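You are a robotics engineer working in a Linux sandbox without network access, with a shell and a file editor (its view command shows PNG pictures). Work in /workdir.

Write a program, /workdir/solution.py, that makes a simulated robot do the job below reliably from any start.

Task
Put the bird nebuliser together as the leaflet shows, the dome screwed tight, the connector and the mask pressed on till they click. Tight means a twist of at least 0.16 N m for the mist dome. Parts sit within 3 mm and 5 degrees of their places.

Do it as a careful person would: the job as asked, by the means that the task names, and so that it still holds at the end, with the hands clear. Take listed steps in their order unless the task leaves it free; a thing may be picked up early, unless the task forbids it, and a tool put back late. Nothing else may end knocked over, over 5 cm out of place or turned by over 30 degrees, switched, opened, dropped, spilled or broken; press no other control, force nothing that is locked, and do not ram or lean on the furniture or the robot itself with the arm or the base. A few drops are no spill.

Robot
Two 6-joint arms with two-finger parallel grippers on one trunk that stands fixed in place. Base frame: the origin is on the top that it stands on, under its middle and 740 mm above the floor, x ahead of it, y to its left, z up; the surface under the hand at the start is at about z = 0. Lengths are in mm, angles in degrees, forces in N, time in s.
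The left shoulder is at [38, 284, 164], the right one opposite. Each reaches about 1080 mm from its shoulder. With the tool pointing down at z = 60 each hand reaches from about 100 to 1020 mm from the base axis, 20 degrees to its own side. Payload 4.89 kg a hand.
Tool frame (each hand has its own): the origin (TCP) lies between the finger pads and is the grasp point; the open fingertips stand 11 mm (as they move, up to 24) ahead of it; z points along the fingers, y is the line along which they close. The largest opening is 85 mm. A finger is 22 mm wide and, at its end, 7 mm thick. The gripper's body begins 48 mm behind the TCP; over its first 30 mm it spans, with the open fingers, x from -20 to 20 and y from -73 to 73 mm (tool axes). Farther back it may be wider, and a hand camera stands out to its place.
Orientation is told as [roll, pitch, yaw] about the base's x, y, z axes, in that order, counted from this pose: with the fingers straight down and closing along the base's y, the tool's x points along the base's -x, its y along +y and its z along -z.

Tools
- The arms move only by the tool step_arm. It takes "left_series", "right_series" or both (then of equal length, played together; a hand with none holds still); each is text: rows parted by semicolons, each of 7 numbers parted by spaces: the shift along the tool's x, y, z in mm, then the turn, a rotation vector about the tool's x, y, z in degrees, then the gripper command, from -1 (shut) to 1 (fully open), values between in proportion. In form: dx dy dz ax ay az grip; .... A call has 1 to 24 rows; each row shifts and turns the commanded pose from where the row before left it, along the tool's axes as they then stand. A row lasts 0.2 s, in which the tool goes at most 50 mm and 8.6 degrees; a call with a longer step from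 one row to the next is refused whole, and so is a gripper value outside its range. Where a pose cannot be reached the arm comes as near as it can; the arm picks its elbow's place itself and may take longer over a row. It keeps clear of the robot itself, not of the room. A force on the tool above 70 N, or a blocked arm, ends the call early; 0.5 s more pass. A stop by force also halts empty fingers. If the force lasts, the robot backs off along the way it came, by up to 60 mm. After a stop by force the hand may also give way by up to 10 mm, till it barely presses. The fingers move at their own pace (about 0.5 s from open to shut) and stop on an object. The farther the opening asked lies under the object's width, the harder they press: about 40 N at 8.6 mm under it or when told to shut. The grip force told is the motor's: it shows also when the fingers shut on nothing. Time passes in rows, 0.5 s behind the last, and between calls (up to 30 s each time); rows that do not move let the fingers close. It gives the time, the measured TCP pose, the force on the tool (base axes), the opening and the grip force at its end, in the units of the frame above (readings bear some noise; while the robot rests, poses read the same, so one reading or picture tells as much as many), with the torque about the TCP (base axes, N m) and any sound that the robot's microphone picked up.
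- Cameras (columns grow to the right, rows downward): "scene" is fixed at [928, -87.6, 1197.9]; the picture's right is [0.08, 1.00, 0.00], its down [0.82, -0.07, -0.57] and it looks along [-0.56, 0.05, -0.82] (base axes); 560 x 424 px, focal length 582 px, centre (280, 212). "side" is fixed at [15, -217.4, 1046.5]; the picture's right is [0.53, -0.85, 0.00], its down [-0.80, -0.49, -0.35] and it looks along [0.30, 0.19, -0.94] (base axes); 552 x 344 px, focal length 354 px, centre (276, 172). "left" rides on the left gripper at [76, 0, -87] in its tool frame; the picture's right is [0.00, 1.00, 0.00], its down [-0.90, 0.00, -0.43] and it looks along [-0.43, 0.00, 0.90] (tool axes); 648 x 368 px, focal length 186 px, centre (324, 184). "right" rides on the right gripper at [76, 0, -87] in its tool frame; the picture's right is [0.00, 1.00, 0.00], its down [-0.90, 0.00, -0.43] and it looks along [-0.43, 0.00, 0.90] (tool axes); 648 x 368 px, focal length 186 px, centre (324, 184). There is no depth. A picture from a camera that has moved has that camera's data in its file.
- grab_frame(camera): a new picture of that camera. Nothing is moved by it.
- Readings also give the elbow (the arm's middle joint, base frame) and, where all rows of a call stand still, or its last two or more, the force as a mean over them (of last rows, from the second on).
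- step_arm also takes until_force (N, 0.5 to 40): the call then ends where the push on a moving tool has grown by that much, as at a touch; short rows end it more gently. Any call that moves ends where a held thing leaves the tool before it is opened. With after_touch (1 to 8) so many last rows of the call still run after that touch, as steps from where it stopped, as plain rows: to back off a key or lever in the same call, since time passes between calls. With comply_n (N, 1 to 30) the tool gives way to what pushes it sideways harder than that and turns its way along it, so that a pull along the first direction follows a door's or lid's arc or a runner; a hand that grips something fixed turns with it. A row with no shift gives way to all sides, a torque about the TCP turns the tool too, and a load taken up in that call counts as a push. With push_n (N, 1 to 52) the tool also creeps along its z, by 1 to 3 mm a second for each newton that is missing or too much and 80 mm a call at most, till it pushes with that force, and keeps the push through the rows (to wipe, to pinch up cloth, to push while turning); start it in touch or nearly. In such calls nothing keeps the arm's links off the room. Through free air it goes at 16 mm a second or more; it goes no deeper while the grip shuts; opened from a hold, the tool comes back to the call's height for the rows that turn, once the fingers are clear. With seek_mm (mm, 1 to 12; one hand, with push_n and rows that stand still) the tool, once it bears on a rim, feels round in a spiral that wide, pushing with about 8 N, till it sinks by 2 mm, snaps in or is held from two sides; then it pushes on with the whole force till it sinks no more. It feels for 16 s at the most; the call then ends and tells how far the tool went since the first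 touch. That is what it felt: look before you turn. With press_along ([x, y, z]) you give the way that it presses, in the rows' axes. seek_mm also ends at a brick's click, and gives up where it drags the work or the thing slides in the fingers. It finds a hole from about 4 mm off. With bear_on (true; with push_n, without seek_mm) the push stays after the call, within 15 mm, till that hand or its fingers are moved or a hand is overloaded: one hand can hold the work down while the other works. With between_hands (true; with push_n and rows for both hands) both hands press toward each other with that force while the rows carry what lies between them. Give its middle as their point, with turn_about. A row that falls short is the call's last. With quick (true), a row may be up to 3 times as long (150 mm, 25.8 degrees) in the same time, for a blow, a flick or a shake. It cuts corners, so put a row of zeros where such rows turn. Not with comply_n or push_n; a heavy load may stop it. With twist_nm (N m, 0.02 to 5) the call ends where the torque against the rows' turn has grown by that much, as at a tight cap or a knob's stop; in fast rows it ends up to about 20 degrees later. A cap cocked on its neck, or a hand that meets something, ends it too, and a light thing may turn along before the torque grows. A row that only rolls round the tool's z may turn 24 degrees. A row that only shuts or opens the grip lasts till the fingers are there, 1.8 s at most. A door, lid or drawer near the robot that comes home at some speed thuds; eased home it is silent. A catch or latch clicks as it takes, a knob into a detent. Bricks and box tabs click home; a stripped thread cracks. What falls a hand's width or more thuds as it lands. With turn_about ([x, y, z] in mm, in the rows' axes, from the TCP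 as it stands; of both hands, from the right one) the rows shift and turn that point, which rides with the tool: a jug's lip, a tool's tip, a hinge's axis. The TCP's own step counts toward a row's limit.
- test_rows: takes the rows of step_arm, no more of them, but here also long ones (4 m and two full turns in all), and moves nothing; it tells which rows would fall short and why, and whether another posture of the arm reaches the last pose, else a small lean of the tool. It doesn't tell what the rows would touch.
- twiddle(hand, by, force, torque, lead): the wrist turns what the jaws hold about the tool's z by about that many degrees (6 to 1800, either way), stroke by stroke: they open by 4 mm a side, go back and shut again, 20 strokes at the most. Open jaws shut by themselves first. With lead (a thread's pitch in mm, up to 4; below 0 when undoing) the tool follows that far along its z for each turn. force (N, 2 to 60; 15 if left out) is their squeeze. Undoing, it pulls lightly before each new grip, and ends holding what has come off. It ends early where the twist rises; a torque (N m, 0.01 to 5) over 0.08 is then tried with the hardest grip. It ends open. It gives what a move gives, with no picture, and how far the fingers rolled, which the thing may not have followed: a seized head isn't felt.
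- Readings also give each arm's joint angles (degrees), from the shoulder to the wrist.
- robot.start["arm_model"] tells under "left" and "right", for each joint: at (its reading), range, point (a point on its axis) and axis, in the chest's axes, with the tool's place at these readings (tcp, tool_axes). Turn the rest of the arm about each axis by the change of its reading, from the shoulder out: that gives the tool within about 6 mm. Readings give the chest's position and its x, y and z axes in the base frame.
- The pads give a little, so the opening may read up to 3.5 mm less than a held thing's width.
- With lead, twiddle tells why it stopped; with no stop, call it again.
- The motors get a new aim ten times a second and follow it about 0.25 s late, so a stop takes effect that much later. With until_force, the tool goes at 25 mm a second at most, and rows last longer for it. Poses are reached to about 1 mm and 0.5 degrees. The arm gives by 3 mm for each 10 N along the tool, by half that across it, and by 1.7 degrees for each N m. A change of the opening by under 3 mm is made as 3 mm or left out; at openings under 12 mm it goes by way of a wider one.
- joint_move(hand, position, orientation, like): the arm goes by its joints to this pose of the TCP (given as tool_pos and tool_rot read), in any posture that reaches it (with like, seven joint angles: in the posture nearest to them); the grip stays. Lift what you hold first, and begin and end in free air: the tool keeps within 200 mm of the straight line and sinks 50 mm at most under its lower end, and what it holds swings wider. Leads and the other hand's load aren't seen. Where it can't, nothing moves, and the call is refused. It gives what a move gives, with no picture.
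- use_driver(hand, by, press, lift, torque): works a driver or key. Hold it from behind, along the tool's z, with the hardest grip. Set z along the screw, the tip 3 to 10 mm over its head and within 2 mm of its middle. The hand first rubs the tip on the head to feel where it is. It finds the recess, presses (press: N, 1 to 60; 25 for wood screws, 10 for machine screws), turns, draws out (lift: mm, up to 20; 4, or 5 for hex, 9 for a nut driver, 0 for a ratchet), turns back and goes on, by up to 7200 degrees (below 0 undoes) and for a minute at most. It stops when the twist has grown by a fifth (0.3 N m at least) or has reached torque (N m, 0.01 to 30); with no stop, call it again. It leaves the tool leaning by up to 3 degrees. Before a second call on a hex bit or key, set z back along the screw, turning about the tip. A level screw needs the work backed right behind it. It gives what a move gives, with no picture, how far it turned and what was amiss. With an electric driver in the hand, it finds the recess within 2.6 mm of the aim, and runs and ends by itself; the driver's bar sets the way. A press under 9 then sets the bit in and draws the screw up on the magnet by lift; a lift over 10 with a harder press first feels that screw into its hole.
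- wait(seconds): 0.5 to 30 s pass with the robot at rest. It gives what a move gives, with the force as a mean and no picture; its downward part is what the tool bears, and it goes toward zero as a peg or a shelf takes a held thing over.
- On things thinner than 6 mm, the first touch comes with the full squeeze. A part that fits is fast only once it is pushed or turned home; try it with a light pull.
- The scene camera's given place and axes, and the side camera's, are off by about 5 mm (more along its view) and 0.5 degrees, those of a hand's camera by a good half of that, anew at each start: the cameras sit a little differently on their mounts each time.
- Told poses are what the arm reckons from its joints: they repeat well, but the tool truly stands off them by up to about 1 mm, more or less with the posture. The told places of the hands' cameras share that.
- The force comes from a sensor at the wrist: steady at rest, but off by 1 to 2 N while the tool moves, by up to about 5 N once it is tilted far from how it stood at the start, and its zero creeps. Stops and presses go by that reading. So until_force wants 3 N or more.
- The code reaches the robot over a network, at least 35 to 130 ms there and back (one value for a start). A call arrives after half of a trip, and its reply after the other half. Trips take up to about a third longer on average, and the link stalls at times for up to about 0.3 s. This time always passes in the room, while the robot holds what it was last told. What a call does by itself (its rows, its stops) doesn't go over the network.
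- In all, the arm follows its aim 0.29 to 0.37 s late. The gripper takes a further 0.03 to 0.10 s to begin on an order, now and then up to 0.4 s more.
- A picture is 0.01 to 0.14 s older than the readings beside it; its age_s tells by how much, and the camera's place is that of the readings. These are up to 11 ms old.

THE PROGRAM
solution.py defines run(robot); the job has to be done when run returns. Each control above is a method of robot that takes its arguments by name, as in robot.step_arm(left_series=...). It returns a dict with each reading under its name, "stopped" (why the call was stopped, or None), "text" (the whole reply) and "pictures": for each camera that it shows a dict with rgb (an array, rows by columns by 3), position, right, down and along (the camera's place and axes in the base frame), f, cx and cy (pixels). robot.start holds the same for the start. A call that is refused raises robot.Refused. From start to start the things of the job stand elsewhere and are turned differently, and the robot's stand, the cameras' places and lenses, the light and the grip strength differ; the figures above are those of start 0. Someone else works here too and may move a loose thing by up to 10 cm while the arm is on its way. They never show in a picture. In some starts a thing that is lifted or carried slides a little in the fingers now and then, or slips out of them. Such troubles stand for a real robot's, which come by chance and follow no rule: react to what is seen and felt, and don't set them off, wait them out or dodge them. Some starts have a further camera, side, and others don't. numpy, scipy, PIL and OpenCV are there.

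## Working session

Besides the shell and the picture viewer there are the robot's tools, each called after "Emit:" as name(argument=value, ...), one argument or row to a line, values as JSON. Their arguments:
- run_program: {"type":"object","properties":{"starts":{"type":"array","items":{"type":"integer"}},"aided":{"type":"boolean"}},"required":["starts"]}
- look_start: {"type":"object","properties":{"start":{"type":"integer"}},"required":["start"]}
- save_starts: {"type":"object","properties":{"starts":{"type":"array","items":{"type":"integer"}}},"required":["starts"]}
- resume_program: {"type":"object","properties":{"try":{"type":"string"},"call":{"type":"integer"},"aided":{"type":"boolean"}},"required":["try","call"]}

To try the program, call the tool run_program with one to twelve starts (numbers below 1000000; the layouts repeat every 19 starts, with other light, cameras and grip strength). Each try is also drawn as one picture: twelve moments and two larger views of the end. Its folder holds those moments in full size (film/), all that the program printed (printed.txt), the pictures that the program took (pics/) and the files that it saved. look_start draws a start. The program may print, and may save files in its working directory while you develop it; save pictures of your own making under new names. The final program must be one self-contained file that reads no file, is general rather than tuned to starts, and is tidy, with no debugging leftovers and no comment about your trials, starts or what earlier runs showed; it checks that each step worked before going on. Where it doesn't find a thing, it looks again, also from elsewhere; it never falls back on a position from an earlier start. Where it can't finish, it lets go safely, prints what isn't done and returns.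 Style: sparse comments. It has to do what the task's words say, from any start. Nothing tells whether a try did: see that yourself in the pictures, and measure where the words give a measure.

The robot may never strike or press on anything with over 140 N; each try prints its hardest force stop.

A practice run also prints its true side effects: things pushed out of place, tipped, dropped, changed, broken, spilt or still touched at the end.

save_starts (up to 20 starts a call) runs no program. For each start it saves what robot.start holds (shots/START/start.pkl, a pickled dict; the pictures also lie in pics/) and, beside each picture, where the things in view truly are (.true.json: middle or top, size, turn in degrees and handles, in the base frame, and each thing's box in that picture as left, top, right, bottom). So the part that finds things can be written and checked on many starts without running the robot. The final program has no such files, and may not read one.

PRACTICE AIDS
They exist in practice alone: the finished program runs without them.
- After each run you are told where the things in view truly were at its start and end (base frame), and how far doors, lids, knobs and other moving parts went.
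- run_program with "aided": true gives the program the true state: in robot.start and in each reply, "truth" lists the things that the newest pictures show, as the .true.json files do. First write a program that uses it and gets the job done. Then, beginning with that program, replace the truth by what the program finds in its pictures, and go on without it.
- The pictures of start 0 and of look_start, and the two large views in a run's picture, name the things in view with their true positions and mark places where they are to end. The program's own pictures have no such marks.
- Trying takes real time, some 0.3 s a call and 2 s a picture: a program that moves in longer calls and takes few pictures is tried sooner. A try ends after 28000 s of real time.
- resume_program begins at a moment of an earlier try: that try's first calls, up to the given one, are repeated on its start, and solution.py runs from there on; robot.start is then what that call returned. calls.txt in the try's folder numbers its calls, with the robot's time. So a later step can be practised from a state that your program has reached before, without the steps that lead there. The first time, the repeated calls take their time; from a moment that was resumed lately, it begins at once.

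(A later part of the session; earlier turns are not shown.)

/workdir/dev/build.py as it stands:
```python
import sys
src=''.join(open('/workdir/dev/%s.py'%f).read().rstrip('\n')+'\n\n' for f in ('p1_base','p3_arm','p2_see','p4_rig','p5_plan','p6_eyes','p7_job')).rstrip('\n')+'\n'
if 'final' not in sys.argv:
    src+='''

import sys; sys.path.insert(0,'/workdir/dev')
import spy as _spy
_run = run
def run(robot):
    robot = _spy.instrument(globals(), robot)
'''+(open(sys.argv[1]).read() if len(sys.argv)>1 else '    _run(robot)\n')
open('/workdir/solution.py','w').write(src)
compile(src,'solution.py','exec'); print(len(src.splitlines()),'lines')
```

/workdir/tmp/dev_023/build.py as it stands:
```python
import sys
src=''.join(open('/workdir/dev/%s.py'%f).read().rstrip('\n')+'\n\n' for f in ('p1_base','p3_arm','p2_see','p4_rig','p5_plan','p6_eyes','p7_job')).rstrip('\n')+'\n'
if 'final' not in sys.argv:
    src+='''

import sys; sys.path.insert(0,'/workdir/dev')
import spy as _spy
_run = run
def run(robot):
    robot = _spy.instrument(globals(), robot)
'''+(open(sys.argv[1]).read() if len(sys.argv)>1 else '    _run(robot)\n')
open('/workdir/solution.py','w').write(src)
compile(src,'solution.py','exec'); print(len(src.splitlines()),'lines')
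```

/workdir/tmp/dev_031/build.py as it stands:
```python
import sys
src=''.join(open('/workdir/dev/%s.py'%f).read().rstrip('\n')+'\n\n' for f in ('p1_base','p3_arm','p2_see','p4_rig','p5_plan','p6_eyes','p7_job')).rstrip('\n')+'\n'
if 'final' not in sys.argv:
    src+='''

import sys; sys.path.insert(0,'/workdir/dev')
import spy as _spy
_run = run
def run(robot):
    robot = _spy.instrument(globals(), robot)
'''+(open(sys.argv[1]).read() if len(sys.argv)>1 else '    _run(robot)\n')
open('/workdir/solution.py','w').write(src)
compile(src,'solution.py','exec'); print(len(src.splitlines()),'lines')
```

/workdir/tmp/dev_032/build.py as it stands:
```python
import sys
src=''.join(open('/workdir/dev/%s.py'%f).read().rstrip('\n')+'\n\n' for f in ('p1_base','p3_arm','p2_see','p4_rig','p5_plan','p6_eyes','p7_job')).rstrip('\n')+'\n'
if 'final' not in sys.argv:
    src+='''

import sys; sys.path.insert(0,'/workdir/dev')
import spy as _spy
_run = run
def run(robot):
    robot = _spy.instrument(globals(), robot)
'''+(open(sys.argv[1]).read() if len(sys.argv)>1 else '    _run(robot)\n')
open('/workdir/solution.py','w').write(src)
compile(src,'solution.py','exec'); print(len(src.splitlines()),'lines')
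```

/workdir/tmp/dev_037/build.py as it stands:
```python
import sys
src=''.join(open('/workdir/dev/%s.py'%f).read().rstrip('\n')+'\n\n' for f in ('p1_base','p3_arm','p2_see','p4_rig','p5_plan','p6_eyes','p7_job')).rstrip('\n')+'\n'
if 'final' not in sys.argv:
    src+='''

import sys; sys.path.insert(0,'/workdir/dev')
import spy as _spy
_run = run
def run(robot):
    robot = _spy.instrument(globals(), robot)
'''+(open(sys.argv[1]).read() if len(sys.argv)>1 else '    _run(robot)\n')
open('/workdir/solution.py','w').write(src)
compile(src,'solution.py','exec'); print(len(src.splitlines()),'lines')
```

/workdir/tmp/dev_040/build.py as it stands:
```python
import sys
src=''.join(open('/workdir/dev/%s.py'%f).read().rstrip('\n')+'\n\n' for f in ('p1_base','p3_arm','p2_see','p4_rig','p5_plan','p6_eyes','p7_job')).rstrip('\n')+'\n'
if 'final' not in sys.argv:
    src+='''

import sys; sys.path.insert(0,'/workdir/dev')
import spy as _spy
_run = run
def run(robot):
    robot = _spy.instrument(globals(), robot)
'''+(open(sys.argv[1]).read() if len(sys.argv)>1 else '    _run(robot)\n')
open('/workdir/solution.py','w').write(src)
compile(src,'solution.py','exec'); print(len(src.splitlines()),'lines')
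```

View /workdir/tmp/a.png

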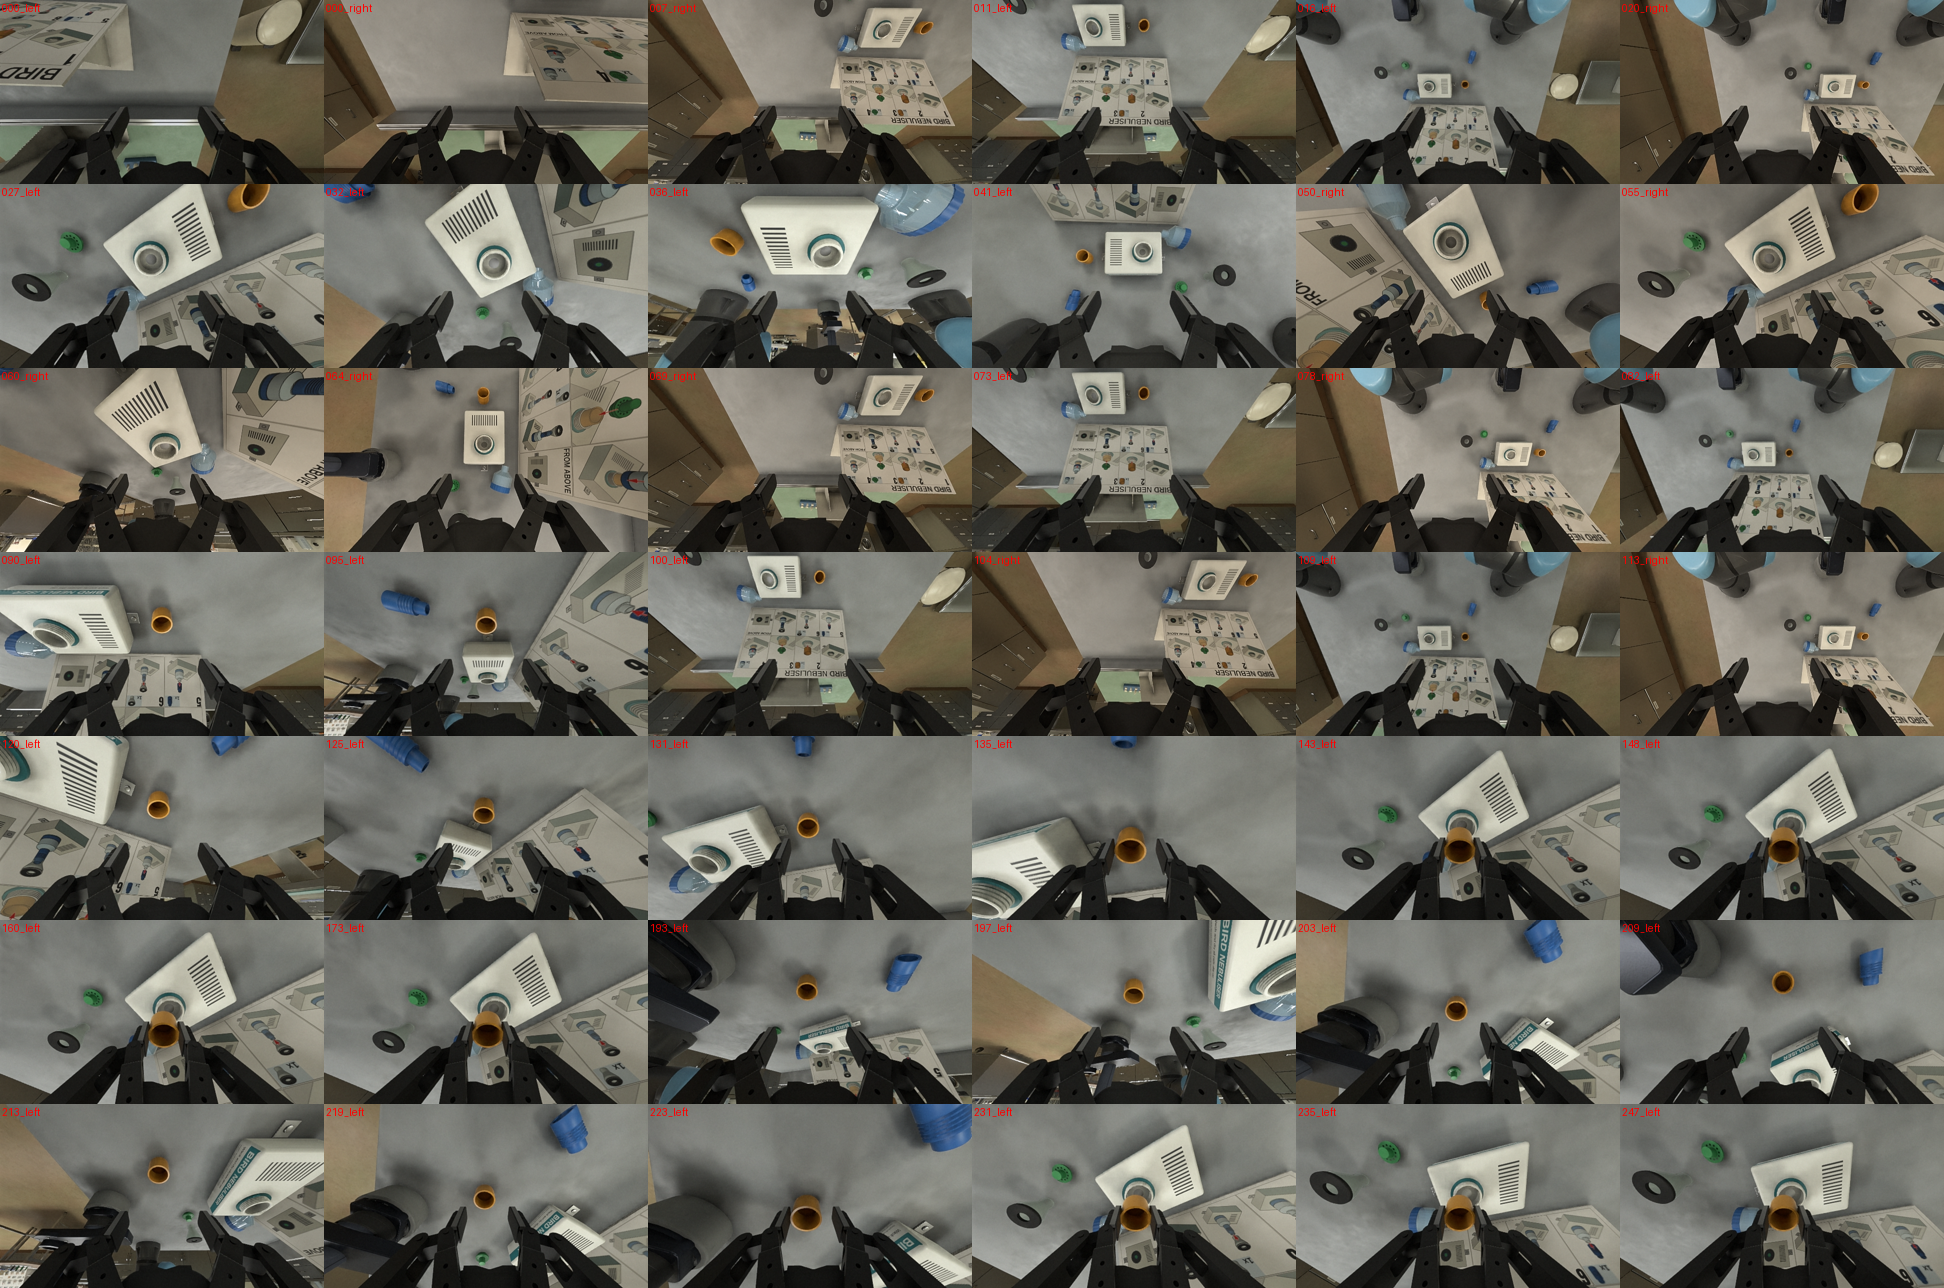

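```bash
cd /workdir && python3 dev/build.py
```

```text
1756 lines
```

Emit:
run_program(
  starts=[134],
  aided=true,
)

```text
start 134: the program ran to its end; ended at 386 s after 324 calls; force stops 0; side effects: none; picture: runs/042_start134/film.png
truly, at the start (base frame, mm): medicine cup middle [324.0, 234.0, 16.0], turned -136.0 degrees; mist baffle middle [230.0, -64.0, 13.0], turned 15.0 degrees; mist dome middle [384.0, -37.0, 29.0], turned 74.0 degrees; ribbed connector middle [194.0, 265.0, 15.0], turned -16.0 degrees; beak mask middle [263.0, -156.0, 30.0], turned 125.0 degrees; leaflet middle [541.0, 139.0, 133.0], turned -92.0 degrees; leaflet middle [948.0, 60.0, 133.0], turned 90.0 degrees
truly, at the end (base frame, mm): medicine cup middle [328.0, 60.0, 66.0], turned -48.0 degrees; mist baffle middle [230.0, -64.0, 13.0], turned 15.0 degrees; mist dome middle [320.0, -42.0, 29.0], turned 39.0 degrees; ribbed connector middle [194.0, 265.0, 15.0], turned -16.0 degrees; beak mask middle [263.0, -156.0, 30.0], turned 125.0 degrees
Trying again: the left camera does not make out the compressor.
Trying again: the medicine cup does not sit right.
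Trying again: the medicine cup does not sit right.
Trying again: the medicine cup does not sit right.
Trying again: the medicine cup does not go in.
Trying again: the medicine cup does not sit right.
Trying again: the medicine cup does not sit right.
Stopped: the medicine cup does not sit right.
Not fitted: medicine cup, mist baffle, mist dome, ribbed connector, beak mask
```

```bash
cd /workdir && grep -n "best_place\|calibrate\|>>>\|sits\|in_hand\|level\|identify ne cup" runs/042_start134/log.txt | cut -c1-210 | head -70
```

```text
11:    best_place [445.28 139.32  -0.  ] yaw -2.6 score 1.90 (0.2s)
12:    best_place [328.    54.53   0.  ] yaw 0.0 score 2.67 (0.4s)
13:    best_place [329.47 106.73   0.  ] yaw -180.0 score 2.04 (0.4s)
23:    calibrate mount [ 3.37 -0.54  6.84] [-0.1   0.06  0.02] unit [329.36  54.48   0.25] yaw 0.08 share 0.00 (0.1s)
26:    calibrate mount [ 3.55 36.07  0.32] [ 9.29  0.32 -0.03] unit [331.32  53.44  20.53] yaw 2.37 share 0.00 (0.1s)
29:    calibrate mount [ 2.01 15.24  2.99] [ 3.88  0.55 -1.96] unit [331.48  56.22   9.27] yaw 2.16 share 0.66 (0.2s)
32:    calibrate mount [ 1.37 -4.8   5.21] [-0.02  1.   -3.64] unit [336.11  56.68   0.12] yaw 3.98 share 0.00 (0.2s)
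35:    calibrate mount [  2.61 -33.17  13.52] [-8.04  0.01 -1.37] unit [330.75  56.66 -16.25] yaw -1.37 share 0.00 (0.2s)
36:>>> Trying again: the left camera does not make out the compressor. [41s]
47:    best_place [444.73 140.    -0.  ] yaw -3.0 score 1.89 (0.2s)
48:    best_place [328.    54.53   0.  ] yaw 0.0 score 2.73 (0.4s)
49:    best_place [328.   105.26   0.  ] yaw -180.0 score 2.09 (0.4s)
60:    calibrate mount [ 0.74  0.7  14.47] [ 0.73 -0.18  0.72] unit [323.15  57.3   -6.01] yaw -0.65 share 0.91 (0.1s)
71:    calibrate mount [ 3.83 -0.22 -5.16] [-0.29 -0.11  0.03] unit [327.81  60.52   0.2 ] yaw -0.27 share 0.99 (0.1s)
80:    identify ne cup 0.75 [327.21 235.86  16.  ] lean 0.0 dir 0 TRUE [324.0, 234.0, 16.0] tilt 0 yaw -136.0 z [0.0, 32.0] (0.5s)
95:    identify ne cup 0.76 [323.01 236.38  16.  ] lean 0.0 dir 0 TRUE [324.0, 234.0, 16.0] tilt 0 yaw -136.0 z [0.0, 32.0] (0.8s)
111:    in_hand ne cup moved [-2.69  1.99  6.79] turn 0.6 share 0.95 -> [326.13  56.67  85.16] lean 0.6 dir -44 TRUE [324.0, 56.0, 92.0] tilt 0 yaw 179.0 z [76.0, 108.0] (0.0s)
114:    in_hand ne cup moved [-0.15  0.05  0.12] turn -0.2 share 0.95 -> [322.69  57.28  91.15] lean 0.2 dir 157 TRUE [321.0, 56.0, 98.0] tilt 1 yaw -166.0 z [82.0, 114.0] (0.0s)
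116:    level 73.7 (0.0s)
118:    level 65.2 (0.0s)
120:    level 65.1 (0.0s)
122:    level 49.1 (0.0s)
126:    sits ne cup False off [2.19 2.18 2.13] lean 7.2 share 0.96 TRUE [328.0, 60.0, 66.0] tilt 0 yaw -167.0 z [50.0, 82.0] (0.0s)
127:>>> Trying again: the medicine cup does not sit right. [164s]
133:    identify ne cup 0.91 [329.53  62.01  66.  ] lean 180.0 dir 58 TRUE [328.0, 60.0, 66.0] tilt 0 yaw -167.0 z [50.0, 82.0] (0.3s)
136:    sits ne cup False off [0.22 0.04 2.98] lean 0.3 share 0.08 TRUE [328.0, 60.0, 66.0] tilt 0 yaw -167.0 z [50.0, 82.0] (2.8s)
137:>>> Trying again: the medicine cup does not sit right. [175s]
142:    identify ne cup 0.90 [328.51  62.6   66.  ] lean 0.0 dir 0 TRUE [328.0, 60.0, 66.0] tilt 0 yaw -167.0 z [50.0, 82.0] (0.3s)
145:    sits ne cup False off [0.68 0.29 3.59] lean 1.2 share 0.19 TRUE [328.0, 60.0, 66.0] tilt 0 yaw -167.0 z [50.0, 82.0] (3.6s)
146:>>> Trying again: the medicine cup does not sit right. [185s]
151:    identify ne cup 0.89 [329.27  62.86  63.86] lean 8.8 dir -63 TRUE [328.0, 60.0, 66.0] tilt 0 yaw -167.0 z [50.0, 82.0] (0.8s)
166:    in_hand ne cup moved [-5.    1.78  4.36] turn -5.1 share 0.98 -> [328.08  56.04  89.81] lean 5.2 dir 147 TRUE [324.0, 56.0, 95.0] tilt 9 yaw -122.0 z [76.0, 115.0] (0.0s)
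169:    in_hand ne cup moved [-0.33 -0.01  0.13] turn -0.3 share 1.00 -> [323.31  56.53  90.96] lean 0.5 dir 176 TRUE [320.0, 55.0, 97.0] tilt 4 yaw -91.0 z [79.0, 114.0] (0.0s)
171:    level 73.5 (0.0s)
173:    level 66.5 (0.0s)
175:    level 66.1 (0.0s)
177:    level 65.9 (0.0s)
182:    in_hand ne cup moved [0.33 0.14 0.27] turn 0.3 share 1.00 -> [323.34  57.    91.21] lean 0.5 dir 44 TRUE [320.0, 55.0, 98.0] tilt 1 yaw -91.0 z [81.0, 114.0] (0.0s)
184:    level 73.7 (0.0s)
186:    level 65.3 (0.0s)
188:    level 65.4 (0.0s)
190:    level 65.5 (0.0s)
195:    in_hand ne cup moved [0.   0.03 0.03] turn 0.2 share 1.00 -> [322.95  57.09  91.49] lean 0.3 dir 18 TRUE [320.0, 55.0, 98.0] tilt 1 yaw -91.0 z [82.0, 114.0] (0.0s)
197:    level 73.7 (0.0s)
199:    level 65.2 (0.0s)
202:    level 65.7 (0.0s)
205:>>> Trying again: the medicine cup does not go in. [264s]
215:    identify ne cup 0.77 [142.6  118.79  16.  ] lean 0.0 dir 0 TRUE [144.0, 116.0, 16.0] tilt 0 yaw 28.0 z [0.0, 32.0] (0.9s)
230:    in_hand ne cup moved [-3.72  1.9   7.06] turn 0.2 share 0.95 -> [327.32  58.16  84.06] lean 0.4 dir 6 TRUE [326.0, 57.0, 91.0] tilt 0 yaw -48.0 z [75.0, 107.0] (0.0s)
233:    in_hand ne cup moved [-0.1   0.07  0.1 ] turn 0.0 share 0.95 -> [322.88  56.88  91.02] lean 0.3 dir 94 TRUE [322.0, 55.0, 98.0] tilt 1 yaw -48.0 z [82.0, 114.0] (0.0s)
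235:    level 73.7 (0.0s)
237:    level 65.3 (0.0s)
239:    level 65.1 (0.0s)
241:    level 49.0 (0.0s)
245:    sits ne cup False off [1.63 2.25 2.65] lean 6.4 share 0.96 TRUE [328.0, 60.0, 66.0] tilt 0 yaw -48.0 z [50.0, 82.0] (0.0s)
246:>>> Trying again: the medicine cup does not sit right. [324s]
252:    identify ne cup 0.89 [327.97  62.65  66.  ] lean 180.0 dir 58 TRUE [328.0, 60.0, 66.0] tilt 0 yaw -48.0 z [50.0, 82.0] (0.3s)
256:    sits ne cup False off [0.12 0.01 2.56] lean 0.1 share 0.12 TRUE [328.0, 60.0, 66.0] tilt 0 yaw -48.0 z [50.0, 82.0] (4.4s)
257:>>> Trying again: the medicine cup does not sit right. [336s]
262:    identify ne cup 0.88 [326.55  62.52  66.  ] lean 0.0 dir 0 TRUE [328.0, 60.0, 66.0] tilt 0 yaw -48.0 z [50.0, 82.0] (0.4s)
266:    sits ne cup False off [0.98 1.56 5.97] lean 6.1 share 0.33 TRUE [328.0, 60.0, 66.0] tilt 0 yaw -48.0 z [50.0, 82.0] (3.3s)
267:>>> Stopped: the medicine cup does not sit right. [347s]
268:>>> Not fitted: medicine cup, mist baffle, mist dome, ribbed connector, beak mask [347s]
```

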